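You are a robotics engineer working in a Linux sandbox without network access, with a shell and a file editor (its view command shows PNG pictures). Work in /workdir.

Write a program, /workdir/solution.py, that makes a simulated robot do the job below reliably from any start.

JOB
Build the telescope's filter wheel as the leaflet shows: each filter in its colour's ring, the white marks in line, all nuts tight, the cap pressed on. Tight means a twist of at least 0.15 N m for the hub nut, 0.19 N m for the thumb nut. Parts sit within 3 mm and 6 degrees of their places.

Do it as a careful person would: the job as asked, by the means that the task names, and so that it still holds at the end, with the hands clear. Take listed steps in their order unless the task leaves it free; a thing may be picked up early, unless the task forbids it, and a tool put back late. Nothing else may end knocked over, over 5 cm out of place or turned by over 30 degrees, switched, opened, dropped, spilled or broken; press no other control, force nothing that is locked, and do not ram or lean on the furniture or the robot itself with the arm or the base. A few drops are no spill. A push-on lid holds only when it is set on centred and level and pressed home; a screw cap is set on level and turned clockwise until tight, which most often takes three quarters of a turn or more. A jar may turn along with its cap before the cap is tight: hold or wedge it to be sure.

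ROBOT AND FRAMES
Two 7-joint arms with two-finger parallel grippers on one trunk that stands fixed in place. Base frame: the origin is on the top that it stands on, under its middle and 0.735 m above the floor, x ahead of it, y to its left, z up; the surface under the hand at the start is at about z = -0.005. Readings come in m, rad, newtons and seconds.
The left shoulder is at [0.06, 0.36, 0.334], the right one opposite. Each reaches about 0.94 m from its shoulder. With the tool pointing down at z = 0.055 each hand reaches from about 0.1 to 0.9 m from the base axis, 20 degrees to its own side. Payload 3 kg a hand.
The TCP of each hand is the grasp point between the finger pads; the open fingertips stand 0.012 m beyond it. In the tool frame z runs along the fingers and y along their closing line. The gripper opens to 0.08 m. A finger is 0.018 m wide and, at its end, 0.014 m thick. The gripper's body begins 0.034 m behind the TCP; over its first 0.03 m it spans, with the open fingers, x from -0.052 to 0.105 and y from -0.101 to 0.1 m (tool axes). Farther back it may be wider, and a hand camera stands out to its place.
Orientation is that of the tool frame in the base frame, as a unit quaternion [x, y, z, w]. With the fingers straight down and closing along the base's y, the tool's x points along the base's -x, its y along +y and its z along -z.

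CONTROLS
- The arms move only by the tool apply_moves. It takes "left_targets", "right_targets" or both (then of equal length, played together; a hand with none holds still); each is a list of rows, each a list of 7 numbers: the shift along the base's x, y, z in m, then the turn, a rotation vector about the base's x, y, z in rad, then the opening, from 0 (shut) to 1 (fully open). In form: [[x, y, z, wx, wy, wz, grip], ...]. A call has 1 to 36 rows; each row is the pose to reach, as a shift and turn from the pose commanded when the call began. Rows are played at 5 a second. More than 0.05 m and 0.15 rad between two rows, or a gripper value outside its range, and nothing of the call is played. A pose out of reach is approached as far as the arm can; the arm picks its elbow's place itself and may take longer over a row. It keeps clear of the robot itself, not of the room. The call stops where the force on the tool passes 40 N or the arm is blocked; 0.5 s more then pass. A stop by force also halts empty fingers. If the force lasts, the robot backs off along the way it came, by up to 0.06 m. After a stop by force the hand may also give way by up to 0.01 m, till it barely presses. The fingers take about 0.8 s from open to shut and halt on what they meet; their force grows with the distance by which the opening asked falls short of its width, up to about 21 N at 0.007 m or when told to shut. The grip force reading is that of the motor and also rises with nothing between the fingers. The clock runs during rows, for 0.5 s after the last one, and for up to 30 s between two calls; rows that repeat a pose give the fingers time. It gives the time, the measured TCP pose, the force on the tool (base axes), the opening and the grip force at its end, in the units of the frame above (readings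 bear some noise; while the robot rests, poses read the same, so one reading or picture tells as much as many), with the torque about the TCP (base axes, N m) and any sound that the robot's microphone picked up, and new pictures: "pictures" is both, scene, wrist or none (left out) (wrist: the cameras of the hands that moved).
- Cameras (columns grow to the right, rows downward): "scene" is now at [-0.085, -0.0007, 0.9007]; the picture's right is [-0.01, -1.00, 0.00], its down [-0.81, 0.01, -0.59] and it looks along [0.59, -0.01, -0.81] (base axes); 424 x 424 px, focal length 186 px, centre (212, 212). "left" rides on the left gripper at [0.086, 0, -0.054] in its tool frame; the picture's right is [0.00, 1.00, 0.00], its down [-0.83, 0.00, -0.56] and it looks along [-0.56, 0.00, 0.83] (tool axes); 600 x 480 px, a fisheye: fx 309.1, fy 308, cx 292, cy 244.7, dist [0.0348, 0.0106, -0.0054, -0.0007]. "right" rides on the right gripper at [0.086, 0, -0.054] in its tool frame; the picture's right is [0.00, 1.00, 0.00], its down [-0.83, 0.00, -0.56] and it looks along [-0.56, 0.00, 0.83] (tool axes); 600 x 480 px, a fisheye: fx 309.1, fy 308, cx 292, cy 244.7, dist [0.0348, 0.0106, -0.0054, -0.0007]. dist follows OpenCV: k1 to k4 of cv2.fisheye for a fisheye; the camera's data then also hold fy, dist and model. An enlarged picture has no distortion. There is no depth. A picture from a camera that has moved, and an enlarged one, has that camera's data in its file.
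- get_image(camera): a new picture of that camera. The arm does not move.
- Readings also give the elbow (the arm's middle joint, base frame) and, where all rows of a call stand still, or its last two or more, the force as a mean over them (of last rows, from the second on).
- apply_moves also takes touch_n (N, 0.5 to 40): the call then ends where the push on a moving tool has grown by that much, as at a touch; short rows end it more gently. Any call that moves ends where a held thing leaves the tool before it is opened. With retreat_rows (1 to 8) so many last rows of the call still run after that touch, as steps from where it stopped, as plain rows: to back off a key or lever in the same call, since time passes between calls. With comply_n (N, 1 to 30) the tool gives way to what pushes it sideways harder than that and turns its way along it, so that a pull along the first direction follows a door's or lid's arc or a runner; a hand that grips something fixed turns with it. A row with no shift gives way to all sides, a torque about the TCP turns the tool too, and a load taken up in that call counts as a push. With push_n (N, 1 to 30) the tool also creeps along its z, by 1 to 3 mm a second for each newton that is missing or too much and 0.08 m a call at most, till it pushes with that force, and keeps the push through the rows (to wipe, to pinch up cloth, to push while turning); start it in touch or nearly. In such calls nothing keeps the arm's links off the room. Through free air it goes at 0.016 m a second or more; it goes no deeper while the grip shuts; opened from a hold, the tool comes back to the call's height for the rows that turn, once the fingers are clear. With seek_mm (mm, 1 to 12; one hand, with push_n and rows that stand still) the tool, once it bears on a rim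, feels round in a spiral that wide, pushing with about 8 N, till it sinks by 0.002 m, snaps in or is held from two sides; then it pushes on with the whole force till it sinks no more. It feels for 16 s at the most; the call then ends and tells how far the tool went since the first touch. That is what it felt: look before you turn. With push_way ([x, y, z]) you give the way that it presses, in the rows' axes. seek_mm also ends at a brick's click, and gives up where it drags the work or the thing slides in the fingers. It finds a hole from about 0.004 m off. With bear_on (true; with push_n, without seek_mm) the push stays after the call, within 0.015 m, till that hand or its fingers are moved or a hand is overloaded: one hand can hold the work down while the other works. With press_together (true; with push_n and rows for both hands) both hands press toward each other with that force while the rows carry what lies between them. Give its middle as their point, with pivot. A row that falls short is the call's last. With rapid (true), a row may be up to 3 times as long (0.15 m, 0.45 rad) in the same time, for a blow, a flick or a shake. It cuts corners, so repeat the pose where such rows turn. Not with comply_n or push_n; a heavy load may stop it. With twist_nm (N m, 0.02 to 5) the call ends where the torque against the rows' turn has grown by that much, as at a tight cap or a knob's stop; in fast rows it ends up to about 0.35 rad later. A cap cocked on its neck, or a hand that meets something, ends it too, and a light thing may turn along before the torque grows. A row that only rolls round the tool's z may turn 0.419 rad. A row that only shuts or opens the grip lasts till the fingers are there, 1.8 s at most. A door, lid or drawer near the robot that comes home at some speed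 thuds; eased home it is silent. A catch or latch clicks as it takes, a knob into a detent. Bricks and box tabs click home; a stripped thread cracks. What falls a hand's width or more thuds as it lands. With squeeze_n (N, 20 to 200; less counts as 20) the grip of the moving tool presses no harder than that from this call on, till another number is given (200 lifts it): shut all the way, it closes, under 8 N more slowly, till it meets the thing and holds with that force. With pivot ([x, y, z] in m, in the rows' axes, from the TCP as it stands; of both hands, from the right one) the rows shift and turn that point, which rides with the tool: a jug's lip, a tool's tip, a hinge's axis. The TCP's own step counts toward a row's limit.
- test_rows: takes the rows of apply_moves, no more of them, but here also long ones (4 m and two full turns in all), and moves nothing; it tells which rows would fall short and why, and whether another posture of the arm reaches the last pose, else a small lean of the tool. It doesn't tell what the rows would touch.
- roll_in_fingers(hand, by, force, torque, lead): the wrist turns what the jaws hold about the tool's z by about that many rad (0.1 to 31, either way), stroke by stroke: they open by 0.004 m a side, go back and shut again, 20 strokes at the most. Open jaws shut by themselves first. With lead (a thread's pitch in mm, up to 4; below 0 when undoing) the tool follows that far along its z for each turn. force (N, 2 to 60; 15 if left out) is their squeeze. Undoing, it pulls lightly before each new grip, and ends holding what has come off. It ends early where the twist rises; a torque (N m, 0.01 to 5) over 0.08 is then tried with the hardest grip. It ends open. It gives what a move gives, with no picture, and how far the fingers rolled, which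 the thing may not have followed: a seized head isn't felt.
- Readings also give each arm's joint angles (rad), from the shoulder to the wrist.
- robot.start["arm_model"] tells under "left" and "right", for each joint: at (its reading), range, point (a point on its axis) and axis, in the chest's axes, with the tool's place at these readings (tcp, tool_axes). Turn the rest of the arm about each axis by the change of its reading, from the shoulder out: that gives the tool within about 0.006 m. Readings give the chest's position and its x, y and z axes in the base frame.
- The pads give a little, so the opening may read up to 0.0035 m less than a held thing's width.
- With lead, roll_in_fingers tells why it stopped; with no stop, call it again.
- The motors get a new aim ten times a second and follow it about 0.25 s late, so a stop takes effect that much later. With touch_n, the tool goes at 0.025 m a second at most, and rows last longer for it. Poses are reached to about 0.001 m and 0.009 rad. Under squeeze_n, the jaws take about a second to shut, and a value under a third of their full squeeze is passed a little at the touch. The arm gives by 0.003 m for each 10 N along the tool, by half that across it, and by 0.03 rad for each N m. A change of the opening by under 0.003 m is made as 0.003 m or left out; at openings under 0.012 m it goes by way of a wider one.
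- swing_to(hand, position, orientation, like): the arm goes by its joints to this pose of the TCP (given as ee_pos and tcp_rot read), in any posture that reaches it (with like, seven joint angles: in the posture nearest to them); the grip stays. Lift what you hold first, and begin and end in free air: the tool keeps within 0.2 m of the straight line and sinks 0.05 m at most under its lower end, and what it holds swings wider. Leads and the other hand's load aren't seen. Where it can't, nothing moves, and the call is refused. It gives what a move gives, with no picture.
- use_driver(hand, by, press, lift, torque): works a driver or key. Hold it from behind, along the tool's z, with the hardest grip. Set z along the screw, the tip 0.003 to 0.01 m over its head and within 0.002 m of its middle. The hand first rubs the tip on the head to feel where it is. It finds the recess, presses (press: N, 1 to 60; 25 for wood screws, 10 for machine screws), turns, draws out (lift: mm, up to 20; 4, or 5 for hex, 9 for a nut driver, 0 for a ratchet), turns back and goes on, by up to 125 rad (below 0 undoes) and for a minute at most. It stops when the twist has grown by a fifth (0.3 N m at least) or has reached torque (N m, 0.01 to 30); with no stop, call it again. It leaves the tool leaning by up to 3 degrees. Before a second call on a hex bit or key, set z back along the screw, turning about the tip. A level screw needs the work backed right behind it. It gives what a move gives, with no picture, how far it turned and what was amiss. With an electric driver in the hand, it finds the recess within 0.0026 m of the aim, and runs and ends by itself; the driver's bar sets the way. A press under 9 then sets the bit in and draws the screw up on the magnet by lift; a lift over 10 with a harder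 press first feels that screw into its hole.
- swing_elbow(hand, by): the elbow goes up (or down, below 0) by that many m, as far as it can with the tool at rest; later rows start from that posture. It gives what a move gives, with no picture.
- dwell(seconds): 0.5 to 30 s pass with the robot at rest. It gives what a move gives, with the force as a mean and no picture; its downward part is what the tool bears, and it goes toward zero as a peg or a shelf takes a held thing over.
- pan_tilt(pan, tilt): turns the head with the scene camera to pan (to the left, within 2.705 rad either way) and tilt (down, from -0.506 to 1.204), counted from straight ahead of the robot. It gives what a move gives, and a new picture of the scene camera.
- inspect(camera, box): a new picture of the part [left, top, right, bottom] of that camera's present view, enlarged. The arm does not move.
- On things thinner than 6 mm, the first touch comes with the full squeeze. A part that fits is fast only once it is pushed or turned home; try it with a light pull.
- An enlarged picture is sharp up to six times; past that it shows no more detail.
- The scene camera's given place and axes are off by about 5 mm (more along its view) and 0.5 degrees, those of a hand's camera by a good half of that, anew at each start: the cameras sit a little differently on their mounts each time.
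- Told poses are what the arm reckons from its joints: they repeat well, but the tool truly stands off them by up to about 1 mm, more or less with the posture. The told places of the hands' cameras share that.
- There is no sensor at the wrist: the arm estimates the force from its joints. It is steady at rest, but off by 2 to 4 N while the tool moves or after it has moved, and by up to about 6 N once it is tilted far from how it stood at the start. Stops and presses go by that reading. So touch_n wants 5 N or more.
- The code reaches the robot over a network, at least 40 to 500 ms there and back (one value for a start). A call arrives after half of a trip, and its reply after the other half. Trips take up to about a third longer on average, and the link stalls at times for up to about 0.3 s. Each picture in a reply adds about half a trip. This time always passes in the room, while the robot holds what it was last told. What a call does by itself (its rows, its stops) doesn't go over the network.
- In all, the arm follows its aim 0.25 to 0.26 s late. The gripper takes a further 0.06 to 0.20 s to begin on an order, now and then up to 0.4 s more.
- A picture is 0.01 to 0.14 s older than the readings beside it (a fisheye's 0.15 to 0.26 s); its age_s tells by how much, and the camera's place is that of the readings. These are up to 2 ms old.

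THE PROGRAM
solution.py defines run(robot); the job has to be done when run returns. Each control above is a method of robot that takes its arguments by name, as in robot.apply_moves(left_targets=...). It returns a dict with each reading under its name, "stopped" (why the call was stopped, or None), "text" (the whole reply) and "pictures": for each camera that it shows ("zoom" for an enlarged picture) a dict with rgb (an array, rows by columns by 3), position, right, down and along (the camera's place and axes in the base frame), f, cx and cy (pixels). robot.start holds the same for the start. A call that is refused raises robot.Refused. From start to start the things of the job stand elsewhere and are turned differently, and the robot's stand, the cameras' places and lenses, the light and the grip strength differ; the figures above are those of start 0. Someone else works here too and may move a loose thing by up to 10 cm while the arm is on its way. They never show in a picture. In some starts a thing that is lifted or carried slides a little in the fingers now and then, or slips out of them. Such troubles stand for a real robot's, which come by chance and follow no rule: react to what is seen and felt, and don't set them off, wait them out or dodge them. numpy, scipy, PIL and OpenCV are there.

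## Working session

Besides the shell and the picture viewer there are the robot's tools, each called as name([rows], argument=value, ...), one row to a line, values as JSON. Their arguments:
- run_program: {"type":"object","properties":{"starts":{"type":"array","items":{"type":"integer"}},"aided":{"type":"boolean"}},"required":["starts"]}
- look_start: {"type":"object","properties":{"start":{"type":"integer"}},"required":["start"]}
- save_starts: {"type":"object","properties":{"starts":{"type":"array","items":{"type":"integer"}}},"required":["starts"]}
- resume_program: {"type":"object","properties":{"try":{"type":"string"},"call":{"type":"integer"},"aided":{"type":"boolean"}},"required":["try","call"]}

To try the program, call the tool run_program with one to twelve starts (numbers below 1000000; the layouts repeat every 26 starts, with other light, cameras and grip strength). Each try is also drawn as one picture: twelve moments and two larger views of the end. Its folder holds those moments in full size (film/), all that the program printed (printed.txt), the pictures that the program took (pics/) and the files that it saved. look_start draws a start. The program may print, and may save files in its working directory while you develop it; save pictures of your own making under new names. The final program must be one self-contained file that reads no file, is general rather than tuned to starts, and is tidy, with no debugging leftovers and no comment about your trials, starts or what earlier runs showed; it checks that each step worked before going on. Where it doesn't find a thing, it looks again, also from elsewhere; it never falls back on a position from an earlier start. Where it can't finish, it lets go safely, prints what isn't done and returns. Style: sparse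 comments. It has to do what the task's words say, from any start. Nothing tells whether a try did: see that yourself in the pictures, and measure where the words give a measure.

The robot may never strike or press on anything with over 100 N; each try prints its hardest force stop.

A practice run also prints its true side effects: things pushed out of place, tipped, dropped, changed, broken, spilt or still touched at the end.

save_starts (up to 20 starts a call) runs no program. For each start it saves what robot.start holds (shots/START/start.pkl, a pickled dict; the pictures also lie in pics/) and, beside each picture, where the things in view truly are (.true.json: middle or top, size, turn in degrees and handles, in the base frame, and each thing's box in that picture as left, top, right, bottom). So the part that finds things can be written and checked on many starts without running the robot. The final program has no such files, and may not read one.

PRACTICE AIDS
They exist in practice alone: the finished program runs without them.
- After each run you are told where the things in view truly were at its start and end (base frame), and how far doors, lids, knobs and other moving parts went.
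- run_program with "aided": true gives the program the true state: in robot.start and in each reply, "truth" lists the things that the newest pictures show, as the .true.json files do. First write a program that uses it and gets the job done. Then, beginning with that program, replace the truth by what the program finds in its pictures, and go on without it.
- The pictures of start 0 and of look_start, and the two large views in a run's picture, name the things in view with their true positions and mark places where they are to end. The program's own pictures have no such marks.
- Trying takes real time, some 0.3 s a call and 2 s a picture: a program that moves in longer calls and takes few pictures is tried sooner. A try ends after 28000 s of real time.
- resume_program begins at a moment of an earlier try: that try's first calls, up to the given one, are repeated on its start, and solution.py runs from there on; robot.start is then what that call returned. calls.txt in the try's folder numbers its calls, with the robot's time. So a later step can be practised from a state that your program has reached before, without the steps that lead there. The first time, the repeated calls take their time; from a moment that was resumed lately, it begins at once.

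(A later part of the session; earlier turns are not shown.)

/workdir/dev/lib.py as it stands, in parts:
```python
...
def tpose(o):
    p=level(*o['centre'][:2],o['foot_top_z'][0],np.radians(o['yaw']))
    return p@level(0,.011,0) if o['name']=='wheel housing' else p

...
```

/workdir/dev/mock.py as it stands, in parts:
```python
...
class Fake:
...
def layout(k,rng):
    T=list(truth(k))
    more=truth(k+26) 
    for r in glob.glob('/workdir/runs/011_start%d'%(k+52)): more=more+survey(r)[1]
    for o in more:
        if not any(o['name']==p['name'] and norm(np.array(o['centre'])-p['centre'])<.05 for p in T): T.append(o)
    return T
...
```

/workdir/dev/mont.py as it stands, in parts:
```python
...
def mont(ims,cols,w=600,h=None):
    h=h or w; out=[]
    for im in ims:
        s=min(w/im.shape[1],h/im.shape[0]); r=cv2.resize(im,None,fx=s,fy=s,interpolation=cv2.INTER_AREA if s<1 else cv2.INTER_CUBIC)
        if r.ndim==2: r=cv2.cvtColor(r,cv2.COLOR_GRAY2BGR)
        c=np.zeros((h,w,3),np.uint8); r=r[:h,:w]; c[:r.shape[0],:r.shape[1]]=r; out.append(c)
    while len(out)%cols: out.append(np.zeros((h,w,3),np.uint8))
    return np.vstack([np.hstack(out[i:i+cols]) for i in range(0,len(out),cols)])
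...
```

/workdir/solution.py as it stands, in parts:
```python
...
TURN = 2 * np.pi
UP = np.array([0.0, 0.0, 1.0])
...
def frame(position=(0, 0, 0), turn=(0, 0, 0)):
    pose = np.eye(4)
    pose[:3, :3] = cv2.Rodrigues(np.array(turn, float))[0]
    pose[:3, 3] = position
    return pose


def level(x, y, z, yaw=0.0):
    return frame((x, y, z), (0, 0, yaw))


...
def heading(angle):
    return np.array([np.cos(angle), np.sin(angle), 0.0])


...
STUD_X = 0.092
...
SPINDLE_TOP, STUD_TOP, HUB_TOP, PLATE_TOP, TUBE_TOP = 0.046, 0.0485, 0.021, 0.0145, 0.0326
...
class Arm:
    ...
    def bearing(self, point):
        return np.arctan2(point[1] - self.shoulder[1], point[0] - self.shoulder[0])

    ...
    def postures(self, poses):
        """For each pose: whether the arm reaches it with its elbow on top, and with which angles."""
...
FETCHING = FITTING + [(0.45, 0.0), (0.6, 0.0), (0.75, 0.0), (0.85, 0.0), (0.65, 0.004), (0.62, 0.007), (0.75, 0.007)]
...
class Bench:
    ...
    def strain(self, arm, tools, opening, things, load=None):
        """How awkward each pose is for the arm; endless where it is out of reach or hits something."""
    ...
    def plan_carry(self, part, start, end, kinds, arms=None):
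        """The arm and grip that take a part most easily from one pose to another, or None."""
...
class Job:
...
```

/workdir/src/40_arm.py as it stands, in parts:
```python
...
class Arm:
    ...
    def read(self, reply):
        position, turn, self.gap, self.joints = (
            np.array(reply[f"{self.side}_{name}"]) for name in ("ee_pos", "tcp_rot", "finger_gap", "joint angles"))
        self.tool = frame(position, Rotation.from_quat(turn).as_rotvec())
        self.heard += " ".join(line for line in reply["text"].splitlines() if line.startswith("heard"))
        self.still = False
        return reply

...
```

```bash
cd /workdir && head -5 runs/055_start2023/calls.txt | cut -c1-160; ls runs/055_start2023/pics | head -8; cat dev/mont.py; cat dev/v.py
```

```text
1 1.4 s apply_moves
2 2.8 s apply_moves
3 5.0 s apply_moves
4 7.4 s apply_moves
5 8.5 s dwell
000_left.json
000_left.png
000_right.json
000_right.png
000_scene.json
000_scene.png
007_left.json
007_left.png
import sys,cv2,numpy as np
def mont(ims,cols,w=600,h=None):
    h=h or w; out=[]
    for im in ims:
        s=min(w/im.shape[1],h/im.shape[0]); r=cv2.resize(im,None,fx=s,fy=s,interpolation=cv2.INTER_AREA if s<1 else cv2.INTER_CUBIC)
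        if r.ndim==2: r=cv2.cvtColor(r,cv2.COLOR_GRAY2BGR)
        c=np.zeros((h,w,3),np.uint8); r=r[:h,:w]; c[:r.shape[0],:r.shape[1]]=r; out.append(c)
    while len(out)%cols: out.append(np.zeros((h,w,3),np.uint8))
    return np.vstack([np.hstack(out[i:i+cols]) for i in range(0,len(out),cols)])
if __name__=='__main__':
    cols=int(sys.argv[1]); w,h=map(int,sys.argv[2].split('x'))
    ims=[]
    for f in sys.argv[3:]:
        im=cv2.imread(f); cv2.putText(im,f.split('/')[-1][:-4],(5,22),0,.7,(255,255,0),2); ims.append(im)
    cv2.imwrite('/workdir/dev/m.png',mont(ims,cols,w,h))
from lib import *
import sys
get,n=runshots(glob.glob('/workdir/runs/'+sys.argv[1])[0])
ids=[int(a) for a in sys.argv[2:]]
sheet([overlay(get(i),[],str(i)) for i in ids],min(3,len(ids)))
```

```bash
cd /workdir/dev && cat > rings.py <<'EOF'
import sys,glob,cv2
from mont import mont
ims=[]
for r in sorted(sum((glob.glob('/workdir/runs/'+p) for p in sys.argv[1:]),[])):
    calls=[l.split() for l in open(r+'/calls.txt')]
    kinds=[c[3] for c in calls]
    hits=[i for i in range(len(kinds)-8) if kinds[i-1]!='inspect' and all(k in('inspect','get_image') for k in kinds[i:i+9])]
    hits=[i for i in hits if i>200]
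    if not hits: print('none',r); continue
    f=glob.glob(r+'/pics/%03d_*.png'%int(calls[hits[-1]][0]))
    im=cv2.imread(f[0]); im=cv2.resize(im,(400,400)); cv2.putText(im,r.split('start')[-1],(5,30),0,1,(255,255,0),2); ims.append(im)
cv2.imwrite('m.png',mont(ims,6,300))
EOF
python3 rings.py '053_*' '055_*'
```

```text
Traceback (most recent call last):
  File "/workdir/dev/rings.py", line 11, in <module>
    im=cv2.imread(f[0]); im=cv2.resize(im,(400,400)); cv2.putText(im,r.split('start')[-1],(5,30),0,1,(255,255,0),2); ims.append(im)
                  ~^^^
IndexError: list index out of range
```

```bash
cd /workdir && grep -n "inspect\|get_image" runs/055_start2023/calls.txt | cut -d: -f2 | awk '{printf "%s:%s ",$1,substr($4,1,1)}'; echo; ls runs/055_start2023/pics | grep png | tr '\n' ' ' | sed 's/.png//g'
```

```text
6:g 10:g 13:g 14:i 17:g 18:i 22:g 23:i 26:g 29:g 32:g 35:g 38:g 41:g 46:g 51:i 54:i 57:i 60:i 63:i 66:i 71:i 75:g 76:i 77:i 78:i 79:i 80:i 81:i 82:i 83:i 86:g 87:i 91:g 92:i 93:i 94:i 99:i 105:g 108:g 109:g 112:g 121:i 122:i 127:i 128:g 140:i 141:g 147:i 150:g 151:i 154:i 232:i 233:i 237:i 238:g 244:i 247:g 248:i 251:i 257:g 258:i 264:i 265:g 271:i 274:i 275:i 278:i 284:i 285:i 290:i 291:g 297:i 300:i 301:i 304:i 310:i 311:i 315:i 316:g 322:i 325:g 326:i 329:i 335:i 336:i 341:i 342:g 348:i 351:g 352:i 355:i 361:g 362:i 366:i 367:g 373:i 376:g 377:i 380:i 386:i 387:i 390:g 391:i 392:i 393:i 394:i 395:i 396:i 397:i 398:i 403:i 409:g 413:i 414:g 417:g 423:i 424:i 429:i 430:g 436:i 439:i 440:i 443:i 525:i 526:i 531:i 532:g 538:i 541:i 542:i 545:i 626:i 627:i 631:i 632:g 638:i 641:g 642:i 645:i 652:g 653:i 
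000_left 000_right 000_scene 007_left 012_right 016_right 017_zoom 021_right 022_zoom 027_left 028_zoom 032_left 035_left 039_left 042_left 047_left 050_left 056_left 063_zoom 066_zoom 070_zoom 073_zoom 077_zoom 081_zoom 087_zoom 092_right 093_zoom 094_zoom 095_zoom 096_zoom 097_zoom 098_zoom 099_zoom 100_zoom 104_right 105_zoom 110_left 111_zoom 112_zoom 113_zoom 119_zoom 126_right 130_right 131_right 134_right 145_zoom 146_zoom 151_zoom 152_right 166_zoom 167_right 174_zoom 177_right 178_zoom 181_zoom 271_zoom 272_zoom 276_zoom 277_right 284_zoom 287_right 288_zoom 291_zoom 297_right 298_zoom 304_zoom 305_right 312_zoom 315_zoom 316_zoom 319_zoom 325_zoom 326_zoom 332_zoom 333_right 339_zoom 342_zoom 343_zoom 346_zoom 352_zoom 353_zoom 358_zoom 359_right 365_zoom 368_right 369_zoom 372_zoom 378_zoom 379_zoom 385_zoom 386_right 392_zoom 395_right 396_zoom 399_zoom 405_right 406_zoom 411_zoom 412_right 418_zoom 421_right 422_zoom 425_zoom 431_zoom 432_zoom 435_right 436_zoom 437_zoom 438_zoom 439_zoom 440_zoom 441_zoom 442_zoom 443_zoom 449_zoom 455_left 459_zoom 460_left 463_left 470_zoom 471_zoom 476_zoom 477_left 483_zoom 486_zoom 487_zoom 490_zoom 577_zoom 578_zoom 584_zoom 585_right 591_zoom 594_zoom 595_zoom 598_zoom 683_zoom 684_zoom 688_zoom 689_right 695_zoom 698_right 699_zoom 702_zoom 709_right 710_zoom 
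```

```bash
cd /workdir/dev && python3 - <<'EOF'
s=open('rings.py').read()
s=s.replace("f=glob.glob(r+'/pics/%03d_*.png'%int(calls[hits[-1]][0]))","f=sorted(glob.glob(r+'/pics/*.png'),key=lambda f:int(f.split('/')[-1].split('_')[0]))[3+sum(k in('inspect','get_image') for k in kinds[:hits[-1]]):]")
s=s.replace("im=cv2.resize(im,(400,400))","im=cv2.resize(im[40:400,110:490] if im.shape[1]==600 and im.shape[0]==480 else im,(400,400))")
open('rings.py','w').write(s)
EOF
python3 rings.py '053_*' '055_*'
```

```text
none /workdir/runs/055_start2017
```

View /workdir/dev/m.png

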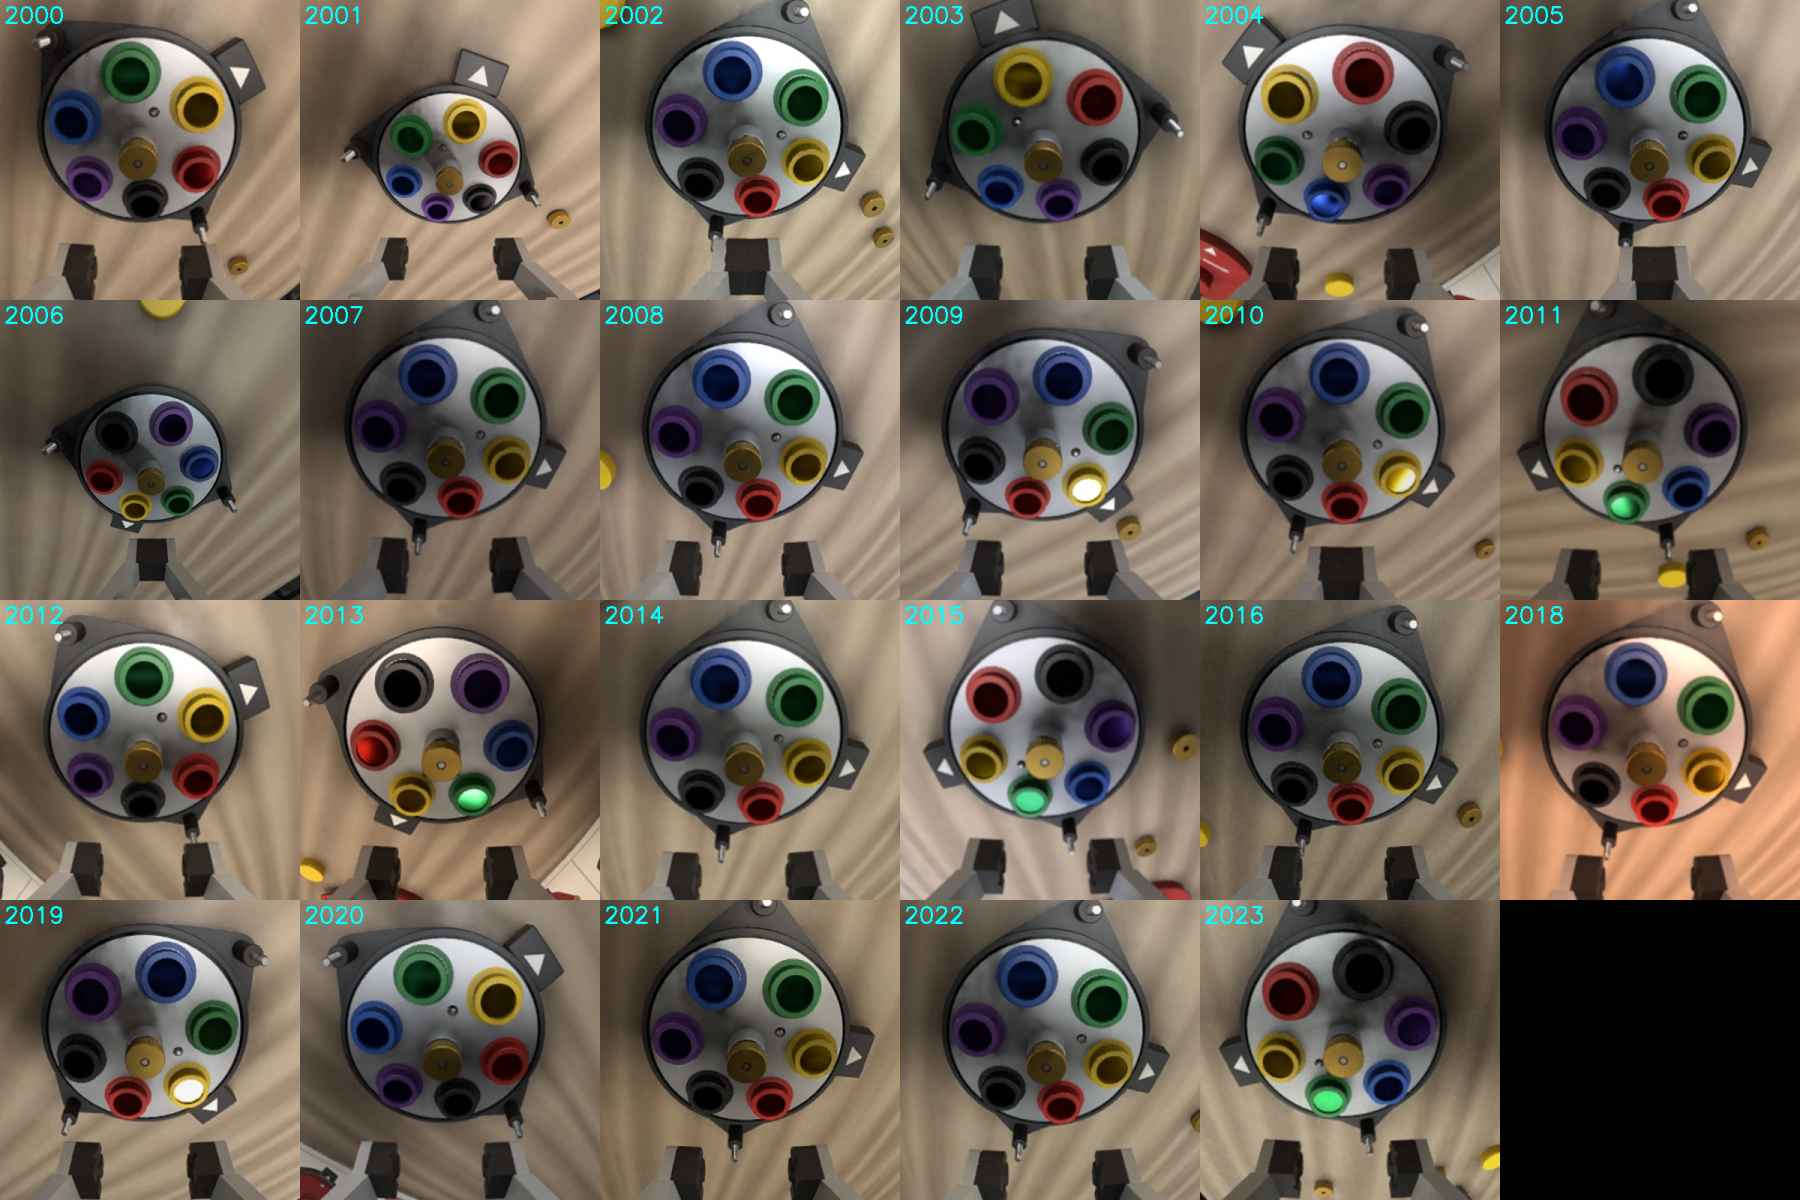

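```bash
cd /workdir && cp solution.py dev/final_053.py && cd dev && cat > x7.py <<'EOF'
from mock import *
job=Job(Fake()); b=job.bench; a=b.arms[1]
rng=np.random.default_rng(0); T=layout(15,rng)
b.leaflet=tpose([o for o in T if o['name']=='leaflet'][0])@level(0,-.0965,0,-np.pi/2)
for table in (-.011,0):
  a.table=b.arms[0].table=table; b.leaflet[2,3]=table
  for side in (-1,1):
    G=frame((STUD_X+.002,0,PLATE_TOP-.0015),(0,-TURN/4,0))@level(0,0,0,side*TURN/4)
    for slope in (.5,.58,.66,.75):
        way=a.bearing((1.003,.006)); z=.029*np.sin(slope)-.0115*np.cos(slope)
        rs=np.arange(.7,1.1,.005)
        P=[level(*(a.shoulder*(1,1,0)+r*heading(way)+(table+z)*UP),way+np.pi)@frame(turn=(0,-slope,0))@frame((.074,0,0))@G for r in rs]
        ok,q=a.postures(P); s=np.isfinite(b.strain(a,P,0,[]))
        i=np.flatnonzero(ok); j=np.flatnonzero(s)
        print(table,side,slope,'z %.4f'%z,'ik',rs[i[[0,-1]]] if len(i) else None,len(i),'clear',rs[j[[0,-1]]] if len(j) else None,len(j),q[i[-1]].round(2) if len(i) else '')
  P=job.bench.parts[2]
  for kind in FETCHING[3:]+[(.8,.007),(.8,.009),(.7,.009),(.85,.007)]:
    rs=[r for r in np.arange(.86,.905,.002) for pose in [level(*(a.shoulder*(1,1,0)+r*heading(.293)+table*UP),.03)] if b.plan_carry(P,pose,pose,[kind],[a])]
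    print(kind,'%.3f'%max(rs,default=0),end='; ')
  print()
EOF
python3 x7.py
```

```text
-0.011 -1 0.5 z 0.0038 ik [0.98  1.045] 14 clear [0.98  1.015] 8 [ 0.37  1.55  0.    0.63 -0.   -0.11  1.57]
-0.011 -1 0.58 z 0.0063 ik [0.935 1.045] 23 clear [0.935 1.02 ] 18 [0.37 1.51 0.   0.61 0.   0.02 1.57]
-0.011 -1 0.66 z 0.0087 ik [0.88 1.04] 33 clear [0.88  1.025] 30 [0.37 1.46 0.   0.63 0.   0.14 1.57]
-0.011 -1 0.75 z 0.0114 ik [0.8  1.03] 47 clear [0.82 1.02] 41 [0.37 1.41 0.   0.64 0.   0.28 1.57]
-0.011 1 0.5 z 0.0038 ik [0.98  1.045] 14 clear [0.98  1.015] 8 [ 0.37  1.55  0.    0.63 -0.   -0.11 -1.57]
-0.011 1 0.58 z 0.0063 ik [0.935 1.045] 23 clear [0.935 1.02 ] 18 [ 0.37  1.51  0.    0.61  0.    0.03 -1.57]
-0.011 1 0.66 z 0.0087 ik [0.88 1.04] 33 clear [0.88  1.025] 30 [ 0.37  1.46  0.    0.63  0.    0.14 -1.57]
-0.011 1 0.75 z 0.0114 ik [0.8  1.03] 47 clear [0.82 1.02] 41 [ 0.37  1.41  0.    0.63  0.    0.28 -1.57]
(0.45, 0.0) 0.000; (0.6, 0.0) 0.000; (0.75, 0.0) 0.000; (0.85, 0.0) 0.000; (0.65, 0.004) 0.000; (0.62, 0.007) 0.860; (0.75, 0.007) 0.000; (0.8, 0.007) 0.000; (0.8, 0.009) 0.000; (0.7, 0.009) 0.860; (0.85, 0.007) 0.000; 
0 -1 0.5 z 0.0038 ik [0.98  1.045] 14 clear [0.98  1.015] 8 [ 0.37  1.48  0.    0.72 -0.   -0.14  1.57]
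0 -1 0.58 z 0.0063 ik [0.935 1.045] 23 clear [0.935 1.02 ] 18 [0.37 1.45 0.   0.7  0.   0.   1.57]
0 -1 0.66 z 0.0087 ik [0.875 1.04 ] 34 clear [0.875 1.025] 31 [0.37 1.41 0.   0.7  0.   0.13 1.57]
0 -1 0.75 z 0.0114 ik [0.795 1.03 ] 48 clear [0.82 1.02] 41 [0.37 1.36 0.   0.69 0.   0.27 1.57]
0 1 0.5 z 0.0038 ik [0.98  1.045] 14 clear [0.98  1.015] 8 [ 0.37  1.48  0.    0.72 -0.   -0.14 -1.57]
0 1 0.58 z 0.0063 ik [0.935 1.045] 23 clear [0.935 1.02 ] 18 [ 0.37  1.45  0.    0.7   0.    0.   -1.57]
0 1 0.66 z 0.0087 ik [0.875 1.04 ] 34 clear [0.875 1.025] 31 [ 0.37  1.41  0.    0.7   0.    0.13 -1.57]
0 1 0.75 z 0.0114 ik [0.795 1.03 ] 48 clear [0.82 1.02] 41 [ 0.37  1.36  0.    0.69  0.    0.27 -1.57]
(0.45, 0.0) 0.000; (0.6, 0.0) 0.000; (0.75, 0.0) 0.000; (0.85, 0.0) 0.000; (0.65, 0.004) 0.000; (0.62, 0.007) 0.860; (0.75, 0.007) 0.000; (0.8, 0.007) 0.000; (0.8, 0.009) 0.000; (0.7, 0.009) 0.860; (0.85, 0.007) 0.000; 
```

```bash
cd /workdir && cmp solution.py dev/final_053.py && echo unchanged
```

```text
unchanged
```

run_program(starts=[2024,2025,2026,2027,2028,2029,2030,2031,2032,2033,2034,2035])

```text
start 2024: the program ran to its end; ended at 1488 s after 712 calls; force stops 0; side effects: none; picture: runs/056_start2024/film.png
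truly, at the start (base frame, m): wheel housing middle [0.627, 0.078, 0.015], turned 91.0 degrees; filter wheel middle [0.63, -0.161, 0.002], turned -121.0 degrees; filter cell middle [0.564, -0.323, -0.001], turned -45.0 degrees; filter cell middle [0.763, 0.011, -0.001], turned 36.0 degrees; filter cell middle [0.629, -0.314, -0.001], turned 159.0 degrees; filter cell middle [0.786, -0.246, -0.001], turned -139.0 degrees; filter cell middle [0.757, 0.07, -0.001], turned -2.0 degrees; filter cell middle [0.806, -0.335, -0.001], turned 10.0 degrees; wheel cover middle [0.52, 0.395, 0.008], turned -21.0 degrees; hub nut middle [0.389, -0.185, -0.003], turned 49.0 degrees; thumb nut middle [0.709, 0.245, -0.002], turned -40.0 degrees; thumb nut middle [0.831, 0.2, -0.002], turned 151.0 degrees; dust cap middle [0.468, 0.159, -0.002], turned -69.0 degrees; leaflet middle [0.269, 0.066, 0.124], turned 87.0 degrees
truly, at the end (base frame, m): wheel housing middle [0.624, 0.081, 0.015], turned 89.0 degrees; wheel cover middle [0.614, 0.081, 0.028], turned 89.0 degrees; thumb nut middle [0.611, -0.01, 0.033], turned -54.0 degrees; thumb nut middle [0.616, 0.173, 0.033], turned 133.0 degrees; dust cap middle [0.564, 0.083, 0.04], turned -52.0 degrees
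The filter wheel is built.

start 2025: the program ran to its end; ended at 1657 s after 769 calls; force stops 0; side effects: none; picture: runs/056_start2025/film.png
truly, at the start (base frame, m): wheel housing middle [0.797, 0.07, 0.019], turned -3.0 degrees; filter wheel middle [0.605, -0.154, 0.006], turned 119.0 degrees; filter cell middle [0.451, -0.147, 0.003], turned -151.0 degrees; filter cell middle [0.526, -0.292, 0.003], turned -47.0 degrees; filter cell middle [0.575, 0.006, 0.003], turned -172.0 degrees; filter cell middle [0.811, -0.322, 0.003], turned -53.0 degrees; filter cell middle [0.62, 0.068, 0.003], turned -85.0 degrees; filter cell middle [0.672, -0.303, 0.003], turned -171.0 degrees; wheel cover middle [0.641, 0.339, 0.012], turned 7.0 degrees; hub nut middle [0.745, -0.071, 0.001], turned 174.0 degrees; thumb nut middle [0.633, 0.125, 0.002], turned 44.0 degrees; thumb nut middle [0.841, 0.352, 0.002], turned 139.0 degrees; dust cap middle [0.494, 0.095, 0.002], turned 167.0 degrees; leaflet middle [0.281, 0.109, 0.128], turned 99.0 degrees
truly, at the end (base frame, m): wheel housing middle [0.748, 0.109, 0.019], turned 30.0 degrees; filter cell middle [0.718, 0.161, 0.017], turned 165.0 degrees; wheel cover middle [0.741, 0.118, 0.033], turned 30.0 degrees; thumb nut middle [0.822, 0.165, 0.037], turned 1.0 degrees; thumb nut middle [0.663, 0.073, 0.037], turned 125.0 degrees; dust cap middle [0.717, 0.162, 0.044], turned 168.0 degrees
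Trying again: the cover is not where it was.
The filter wheel is built.

start 2026: the program ran to its end; ended at 1175 s after 686 calls; force stops 0; side effects: none; picture: runs/056_start2026/film.png
truly, at the start (base frame, m): wheel housing middle [0.665, 0.054, 0.019], turned 141.0 degrees; filter wheel middle [0.522, -0.204, 0.005], turned -118.0 degrees; filter cell middle [0.345, -0.18, 0.002], turned -152.0 degrees; filter cell middle [0.694, -0.143, 0.002], turned 170.0 degrees; filter cell middle [0.404, 0.034, 0.002], turned 163.0 degrees; filter cell middle [0.452, -0.343, 0.002], turned 156.0 degrees; filter cell middle [0.684, -0.204, 0.002], turned -43.0 degrees; filter cell middle [0.317, -0.246, 0.002], turned -75.0 degrees; wheel cover middle [0.572, 0.381, 0.011], turned 47.0 degrees; hub nut middle [0.487, 0.076, 0.0], turned 89.0 degrees; thumb nut middle [0.823, -0.088, 0.001], turned 168.0 degrees; thumb nut middle [0.835, 0.303, 0.001], turned 52.0 degrees; dust cap middle [0.474, 0.165, 0.001], turned 9.0 degrees; leaflet middle [0.252, 0.144, 0.127], turned 78.0 degrees
truly, at the end (base frame, m): wheel housing middle [0.664, 0.053, 0.019], turned 143.0 degrees; wheel cover middle [0.657, 0.045, 0.032], turned 143.0 degrees; thumb nut middle [0.584, 0.1, 0.036], turned -172.0 degrees; thumb nut middle [0.73, -0.011, 0.036], turned 28.0 degrees; dust cap middle [0.626, 0.005, 0.043], turned 1.0 degrees
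The filter wheel is built.

start 2027: the program ran to its end; ended at 1317 s after 717 calls; force stops 0; side effects: none; picture: runs/056_start2027/film.png
truly, at the start (base frame, m): wheel housing middle [0.634, 0.19, 0.024], turned -167.0 degrees; filter wheel middle [0.552, -0.063, 0.01], turned 6.0 degrees; filter cell middle [0.402, -0.183, 0.008], turned 130.0 degrees; filter cell middle [0.842, -0.182, 0.008], turned -41.0 degrees; filter cell middle [0.59, -0.267, 0.008], turned 103.0 degrees; filter cell middle [0.5, -0.238, 0.008], turned -121.0 degrees; filter cell middle [0.81, 0.078, 0.008], turned -19.0 degrees; filter cell middle [0.439, 0.022, 0.008], turned -16.0 degrees; wheel cover middle [0.675, 0.478, 0.017], turned 89.0 degrees; hub nut middle [0.552, -0.197, 0.005], turned 0.0 degrees; thumb nut middle [0.809, 0.18, 0.006], turned -158.0 degrees; thumb nut middle [0.902, 0.372, 0.006], turned -95.0 degrees; dust cap middle [0.439, 0.219, 0.007], turned -27.0 degrees; leaflet middle [0.294, 0.071, 0.133], turned 90.0 degrees
truly, at the end (base frame, m): wheel housing middle [0.634, 0.189, 0.024], turned -167.0 degrees; wheel cover middle [0.637, 0.178, 0.037], turned -167.0 degrees; thumb nut middle [0.547, 0.158, 0.042], turned -175.0 degrees; thumb nut middle [0.726, 0.199, 0.042], turned -100.0 degrees; dust cap middle [0.648, 0.13, 0.049], turned -60.0 degrees
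The filter wheel is built.

start 2028: the program ran to its end; ended at 1279 s after 691 calls; force stops 1, the hardest at 42 N; side effects: none; picture: runs/056_start2028/film.png
truly, at the start (base frame, m): wheel housing middle [0.61, 0.003, 0.015], turned 87.0 degrees; filter wheel middle [0.499, -0.195, 0.002], turned 89.0 degrees; filter cell middle [0.377, -0.294, -0.001], turned -55.0 degrees; filter cell middle [0.739, 0.093, -0.001], turned 37.0 degrees; filter cell middle [0.643, -0.418, -0.001], turned -121.0 degrees; filter cell middle [0.832, -0.185, -0.001], turned 166.0 degrees; filter cell middle [0.746, -0.149, -0.001], turned -109.0 degrees; filter cell middle [0.446, -0.353, -0.001], turned -118.0 degrees; wheel cover middle [0.576, 0.298, 0.008], turned 52.0 degrees; hub nut middle [0.62, -0.134, -0.003], turned 166.0 degrees; thumb nut middle [0.793, -0.078, -0.002], turned 107.0 degrees; thumb nut middle [0.745, -0.035, -0.002], turned -56.0 degrees; dust cap middle [0.47, 0.077, -0.002], turned -158.0 degrees; leaflet middle [0.295, 0.127, 0.124], turned 88.0 degrees
truly, at the end (base frame, m): wheel housing middle [0.609, 0.003, 0.015], turned 86.0 degrees; filter cell middle [0.548, 0.01, 0.013], turned -112.0 degrees; wheel cover middle [0.598, 0.004, 0.029], turned 86.0 degrees; thumb nut middle [0.604, 0.096, 0.033], turned 90.0 degrees; thumb nut middle [0.591, -0.088, 0.033], turned -78.0 degrees; dust cap middle [0.548, 0.008, 0.04], turned -161.0 degrees
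Trying again: the wheel is not where it was.
The filter wheel is built.

start 2029: the program ran to its end; ended at 1619 s after 851 calls; force stops 0; side effects: none; picture: runs/056_start2029/film.png
truly, at the start (base frame, m): wheel housing middle [0.743, 0.079, 0.019], turned -172.0 degrees; filter wheel middle [0.476, -0.098, 0.005], turned 91.0 degrees; filter cell middle [0.552, -0.239, 0.003], turned 148.0 degrees; filter cell middle [0.587, 0.025, 0.003], turned 89.0 degrees; filter cell middle [0.366, 0.021, 0.003], turned -23.0 degrees; filter cell middle [0.763, -0.265, 0.003], turned 136.0 degrees; filter cell middle [0.453, -0.269, 0.003], turned 20.0 degrees; filter cell middle [0.578, 0.091, 0.003], turned 134.0 degrees; wheel cover middle [0.467, 0.3, 0.012], turned 174.0 degrees; hub nut middle [0.353, 0.153, 0.0], turned 76.0 degrees; thumb nut middle [0.764, 0.253, 0.001], turned -76.0 degrees; thumb nut middle [0.52, 0.028, 0.001], turned 13.0 degrees; dust cap middle [0.437, 0.108, 0.002], turned -15.0 degrees
truly, at the end (base frame, m): wheel housing middle [0.7, 0.103, 0.019], turned -165.0 degrees; wheel cover middle [0.702, 0.092, 0.032], turned -165.0 degrees; thumb nut middle [0.791, 0.116, 0.037], turned -91.0 degrees; thumb nut middle [0.614, 0.068, 0.037], turned 103.0 degrees; dust cap middle [0.715, 0.043, 0.044], turned -15.0 degrees
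Trying again: the yellow filter is not in the fingers.
Trying again: the thumb nut 1 is not in the fingers.
Trying again: the thumb nut 1 is not in the fingers.
The filter wheel is built.

start 2030: the program ran to its end; ended at 1292 s after 716 calls; force stops 0; side effects: none; picture: runs/056_start2030/film.png
truly, at the start (base frame, m): wheel housing middle [0.603, -0.074, 0.021], turned 77.0 degrees; filter wheel middle [0.547, -0.282, 0.007], turned 2.0 degrees; filter cell middle [0.432, -0.047, 0.005], turned -91.0 degrees; filter cell middle [0.764, -0.301, 0.005], turned -122.0 degrees; filter cell middle [0.633, -0.464, 0.005], turned -9.0 degrees; filter cell middle [0.384, -0.36, 0.005], turned 171.0 degrees; filter cell middle [0.772, -0.068, 0.005], turned 0.0 degrees; filter cell middle [0.417, -0.234, 0.005], turned 17.0 degrees; wheel cover middle [0.646, 0.194, 0.014], turned -2.0 degrees; hub nut middle [0.407, 0.008, 0.002], turned 114.0 degrees; thumb nut middle [0.752, -0.148, 0.003], turned 86.0 degrees; thumb nut middle [0.764, -0.002, 0.003], turned 82.0 degrees; dust cap middle [0.482, 0.096, 0.004], turned -4.0 degrees; leaflet middle [0.252, -0.102, 0.129], turned 88.0 degrees
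truly, at the end (base frame, m): wheel housing middle [0.602, -0.074, 0.021], turned 78.0 degrees; filter cell middle [0.542, -0.063, 0.019], turned -87.0 degrees; wheel cover middle [0.591, -0.071, 0.034], turned 78.0 degrees; thumb nut middle [0.61, 0.018, 0.039], turned 69.0 degrees; thumb nut middle [0.572, -0.162, 0.039], turned 65.0 degrees; dust cap middle [0.542, -0.061, 0.046], turned 16.0 degrees
Trying again: the black filter is not in the fingers.
The filter wheel is built.

start 2031: the program ran to its end; ended at 1369 s after 690 calls; force stops 0; side effects: none; picture: runs/056_start2031/film.png
truly, at the start (base frame, m): wheel housing middle [0.593, 0.007, 0.021], turned 92.0 degrees; filter wheel middle [0.534, -0.234, 0.008], turned 84.0 degrees; filter cell middle [0.643, -0.422, 0.005], turned 21.0 degrees; filter cell middle [0.683, -0.151, 0.005], turned 58.0 degrees; filter cell middle [0.339, -0.355, 0.005], turned -53.0 degrees; filter cell middle [0.412, -0.356, 0.005], turned -36.0 degrees; filter cell middle [0.742, -0.283, 0.005], turned -22.0 degrees; filter cell middle [0.835, -0.153, 0.005], turned 176.0 degrees; wheel cover middle [0.552, 0.265, 0.014], turned 78.0 degrees; hub nut middle [0.455, 0.085, 0.003], turned -170.0 degrees; thumb nut middle [0.831, 0.046, 0.004], turned 168.0 degrees; thumb nut middle [0.781, -0.014, 0.004], turned -159.0 degrees; dust cap middle [0.741, 0.134, 0.004], turned 82.0 degrees; leaflet middle [0.231, -0.034, 0.13], turned 88.0 degrees
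truly, at the end (base frame, m): wheel housing middle [0.593, 0.007, 0.021], turned 91.0 degrees; filter cell middle [0.532, 0.005, 0.019], turned 22.0 degrees; wheel cover middle [0.582, 0.007, 0.035], turned 91.0 degrees; thumb nut middle [0.583, -0.085, 0.039], turned -169.0 degrees; thumb nut middle [0.58, 0.099, 0.039], turned 174.0 degrees; dust cap middle [0.532, 0.006, 0.046], turned 98.0 degrees
The filter wheel is built.

start 2032: the program ran to its end; ended at 1310 s after 694 calls; force stops 0; side effects: none; picture: runs/056_start2032/film.png
truly, at the start (base frame, m): wheel housing middle [0.618, 0.019, 0.019], turned -6.0 degrees; filter wheel middle [0.529, -0.197, 0.006], turned 131.0 degrees; filter cell middle [0.478, 0.081, 0.003], turned -21.0 degrees; filter cell middle [0.8, -0.238, 0.003], turned -89.0 degrees; filter cell middle [0.265, -0.17, 0.003], turned 92.0 degrees; filter cell middle [0.753, -0.133, 0.003], turned -53.0 degrees; filter cell middle [0.691, -0.189, 0.003], turned -84.0 degrees; filter cell middle [0.487, -0.425, 0.003], turned 108.0 degrees; wheel cover middle [0.542, 0.361, 0.012], turned 7.0 degrees; hub nut middle [0.335, -0.132, 0.001], turned 121.0 degrees; thumb nut middle [0.695, 0.313, 0.002], turned 59.0 degrees; thumb nut middle [0.425, -0.034, 0.002], turned 17.0 degrees; dust cap middle [0.591, 0.165, 0.002], turned 74.0 degrees; leaflet middle [0.259, 0.128, 0.128], turned 86.0 degrees
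truly, at the end (base frame, m): wheel housing middle [0.619, 0.018, 0.019], turned -6.0 degrees; filter cell middle [0.627, 0.078, 0.017], turned -14.0 degrees; wheel cover middle [0.621, 0.028, 0.032], turned -6.0 degrees; thumb nut middle [0.529, 0.039, 0.037], turned 37.0 degrees; thumb nut middle [0.712, 0.019, 0.037], turned 11.0 degrees; dust cap middle [0.626, 0.078, 0.044], turned 67.0 degrees
The filter wheel is built.

start 2033: the program ran to its end; ended at 1196 s after 693 calls; force stops 0; side effects: none; picture: runs/056_start2033/film.png
truly, at the start (base frame, m): wheel housing middle [0.582, 0.05, 0.021], turned 89.0 degrees; filter wheel middle [0.58, -0.173, 0.008], turned 123.0 degrees; filter cell middle [0.452, -0.032, 0.005], turned 71.0 degrees; filter cell middle [0.789, 0.05, 0.005], turned -33.0 degrees; filter cell middle [0.828, -0.165, 0.005], turned -22.0 degrees; filter cell middle [0.68, -0.332, 0.005], turned 78.0 degrees; filter cell middle [0.723, -0.249, 0.005], turned -38.0 degrees; filter cell middle [0.747, -0.063, 0.005], turned 10.0 degrees; wheel cover middle [0.609, 0.347, 0.014], turned 56.0 degrees; hub nut middle [0.333, -0.247, 0.003], turned -99.0 degrees; thumb nut middle [0.784, 0.108, 0.004], turned 70.0 degrees; thumb nut middle [0.768, 0.194, 0.004], turned -129.0 degrees; dust cap middle [0.433, 0.165, 0.004], turned 141.0 degrees; leaflet middle [0.249, 0.051, 0.13], turned 77.0 degrees
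truly, at the end (base frame, m): wheel housing middle [0.581, 0.05, 0.021], turned 91.0 degrees; filter cell middle [0.521, 0.049, 0.019], turned 27.0 degrees; wheel cover middle [0.571, 0.05, 0.034], turned 91.0 degrees; thumb nut middle [0.568, 0.142, 0.039], turned 54.0 degrees; thumb nut middle [0.572, -0.042, 0.039], turned -140.0 degrees; dust cap middle [0.521, 0.049, 0.046], turned 142.0 degrees
Trying again: the hub nut is not where it was.
The filter wheel is built.

start 2034: the program ran to its end; ended at 1511 s after 690 calls; force stops 0; side effects: none; picture: runs/056_start2034/film.png
truly, at the start (base frame, m): wheel housing middle [0.597, 0.062, 0.024], turned 90.0 degrees; filter wheel middle [0.623, -0.311, 0.01], turned -136.0 degrees; filter cell middle [0.635, -0.092, 0.007], turned -41.0 degrees; filter cell middle [0.76, 0.196, 0.007], turned 3.0 degrees; filter cell middle [0.481, -0.311, 0.007], turned 52.0 degrees; filter cell middle [0.766, -0.071, 0.007], turned -112.0 degrees; filter cell middle [0.734, 0.073, 0.007], turned -159.0 degrees; filter cell middle [0.464, 0.212, 0.007], turned 115.0 degrees; wheel cover middle [0.597, 0.416, 0.016], turned 135.0 degrees; hub nut middle [0.581, 0.207, 0.005], turned -89.0 degrees; thumb nut middle [0.767, -0.13, 0.006], turned -16.0 degrees; thumb nut middle [0.822, 0.124, 0.006], turned -5.0 degrees; dust cap middle [0.458, -0.002, 0.006], turned 180.0 degrees
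truly, at the end (base frame, m): wheel housing middle [0.597, 0.062, 0.024], turned 91.0 degrees; filter wheel middle [0.586, 0.061, 0.024], turned 91.0 degrees; filter cell middle [0.536, 0.06, 0.021], turned -71.0 degrees; wheel cover middle [0.586, 0.061, 0.037], turned 91.0 degrees; thumb nut middle [0.588, -0.031, 0.041], turned -35.0 degrees; thumb nut middle [0.584, 0.153, 0.041], turned 7.0 degrees; dust cap middle [0.536, 0.06, 0.048], turned -133.0 degrees
Trying again: the wheel is not where it was.
The filter wheel is built.

start 2035: the program ran to its end; ended at 1912 s after 883 calls; force stops 0; side effects: none; picture: runs/056_start2035/film.png
truly, at the start (base frame, m): wheel housing middle [0.63, 0.085, 0.019], turned 92.0 degrees; filter wheel middle [0.611, -0.124, 0.005], turned -78.0 degrees; filter cell middle [0.655, -0.273, 0.003], turned 86.0 degrees; filter cell middle [0.567, -0.32, 0.003], turned 69.0 degrees; filter cell middle [0.469, -0.235, 0.003], turned 95.0 degrees; filter cell middle [0.826, -0.138, 0.003], turned 80.0 degrees; filter cell middle [0.83, -0.072, 0.003], turned 19.0 degrees; filter cell middle [0.831, 0.128, 0.003], turned -114.0 degrees; wheel cover middle [0.597, 0.379, 0.012], turned 3.0 degrees; hub nut middle [0.495, -0.18, 0.0], turned -141.0 degrees; thumb nut middle [0.876, 0.226, 0.001], turned -26.0 degrees; thumb nut middle [0.759, 0.084, 0.001], turned -41.0 degrees; dust cap middle [0.502, 0.237, 0.002], turned 121.0 degrees; leaflet middle [0.331, -0.054, 0.127], turned 92.0 degrees
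truly, at the end (base frame, m): wheel housing middle [0.63, 0.083, 0.019], turned 92.0 degrees; wheel cover middle [0.62, 0.083, 0.032], turned 92.0 degrees; thumb nut middle [0.623, -0.009, 0.037], turned -25.0 degrees; thumb nut middle [0.616, 0.175, 0.037], turned -46.0 degrees; dust cap middle [0.57, 0.081, 0.043], turned 138.0 degrees
Trying again: the black filter is not in the fingers.
Trying again: the red filter is not in the fingers.
The filter wheel is built.
```

```bash
cd /workdir/dev && python3 rings.py '056_*' && python3 - <<'EOF'
import glob,cv2,numpy as np
from mont import mont
top=cv2.imread('m.png'); ims=[]
for r in sorted(glob.glob('/workdir/runs/056_*')):
    f=sorted(glob.glob(r+'/pics/*.png'),key=lambda f:int(f.split('/')[-1].split('_')[0]))[-2]
    im=cv2.imread(f); im=cv2.resize(im[:,60:540] if im.shape[:2]==(480,600) else im,(400,400)); cv2.putText(im,r.split('start')[-1],(5,30),0,1,(255,255,0),2); ims.append(im)
cv2.imwrite('m.png',np.vstack([top,mont(ims,6,300)]))
EOF
cd ..; cat runs/05[356]_*/printed.txt | sed 's/the .* is not in the fingers/X is not in the fingers/; s/the .* is not where it was/X is not where it was/' | sort | uniq -c; grep -l "not in the fingers" runs/05[356]_*/printed.txt | wc -l; cmp solution.py dev/final_053.py && echo unchanged
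```

```text
      1 Giving up: a step failed too often.
      1 Not done: hub nut, blue filter, purple filter, black filter, red filter, yellow filter, green filter, cover, thumb nut 1, thumb nut 2, dust cap.
     35 The filter wheel is built.
     18 Trying again: X is not in the fingers.
      6 Trying again: X is not where it was.
      2 Trying again: something has been moved.
      1 Trying again: the dust cap does not go into its seat.
     10 Trying again: the hub nut is out of reach.
      1 Trying again: there is no clear way.
12
unchanged
```

View /workdir/dev/m.png

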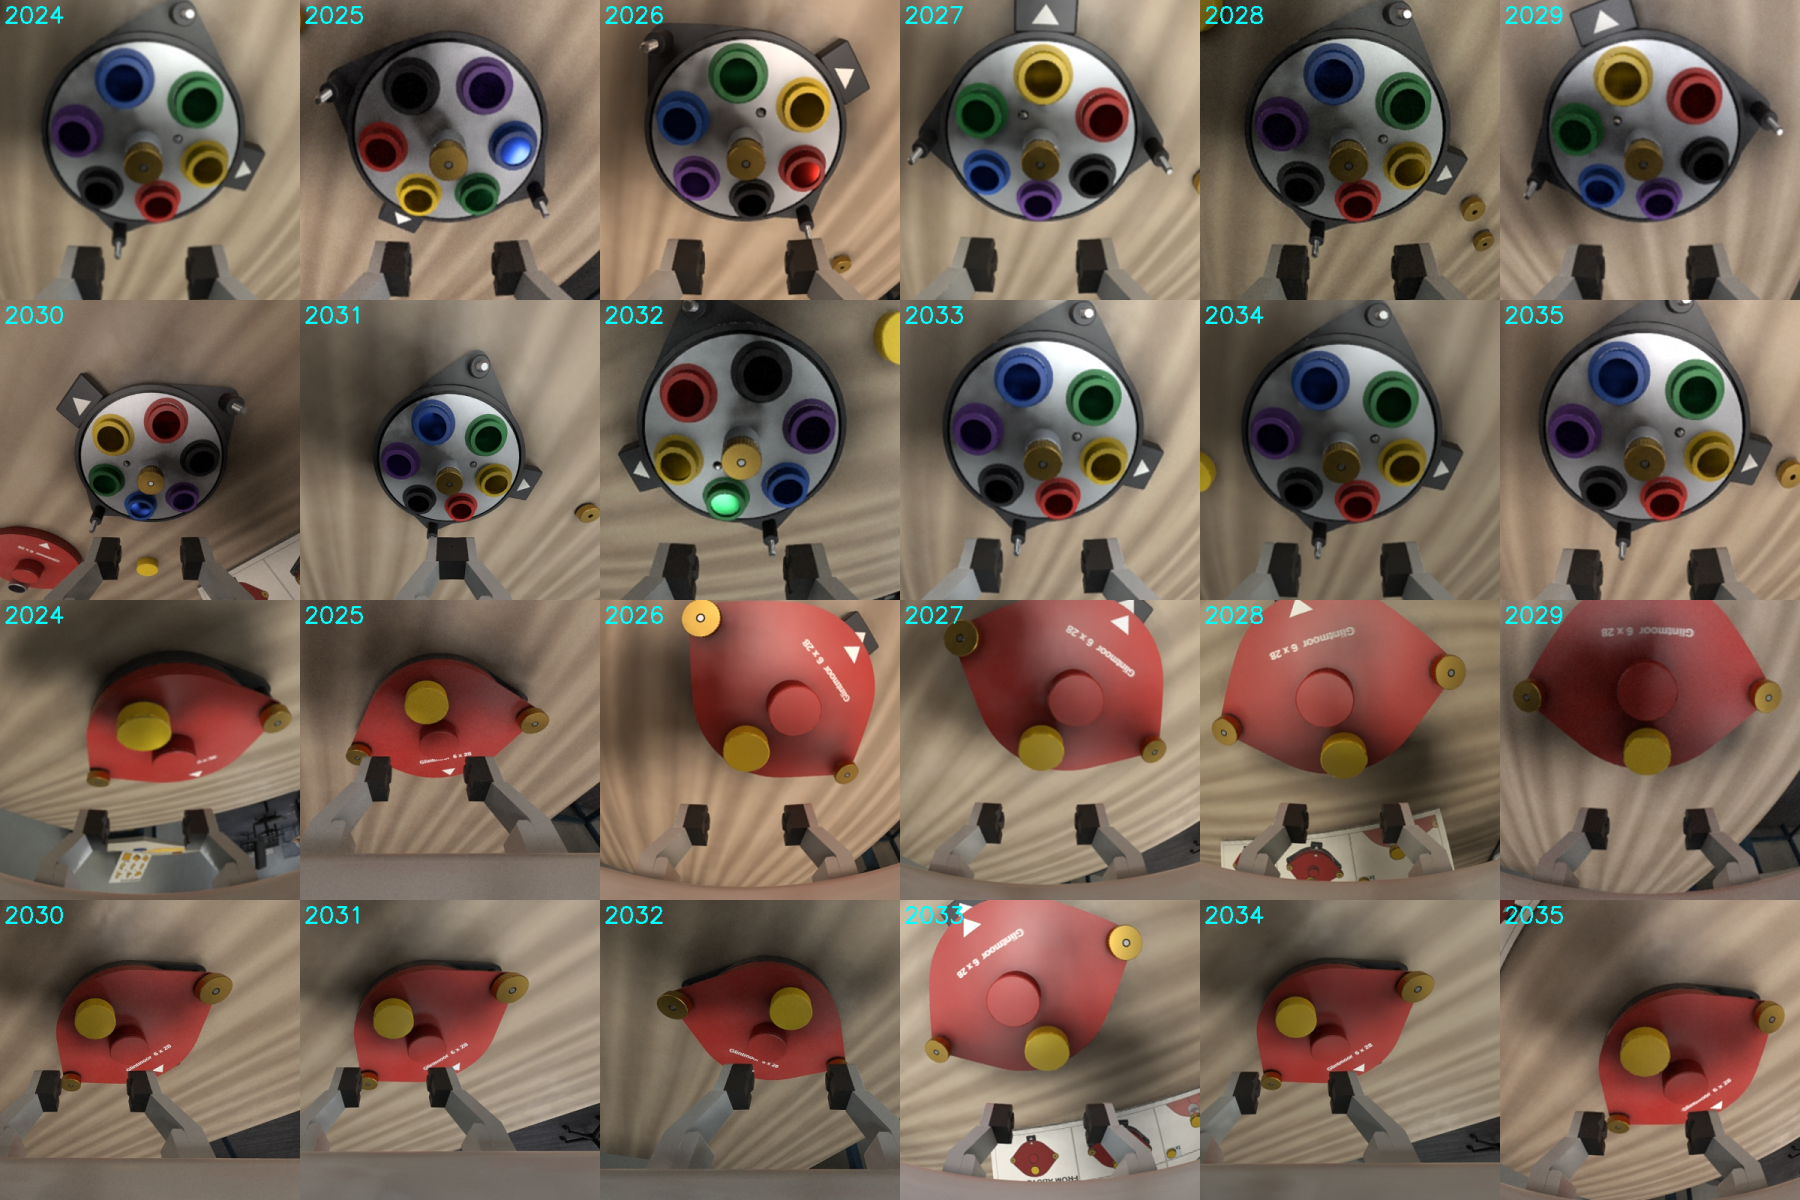

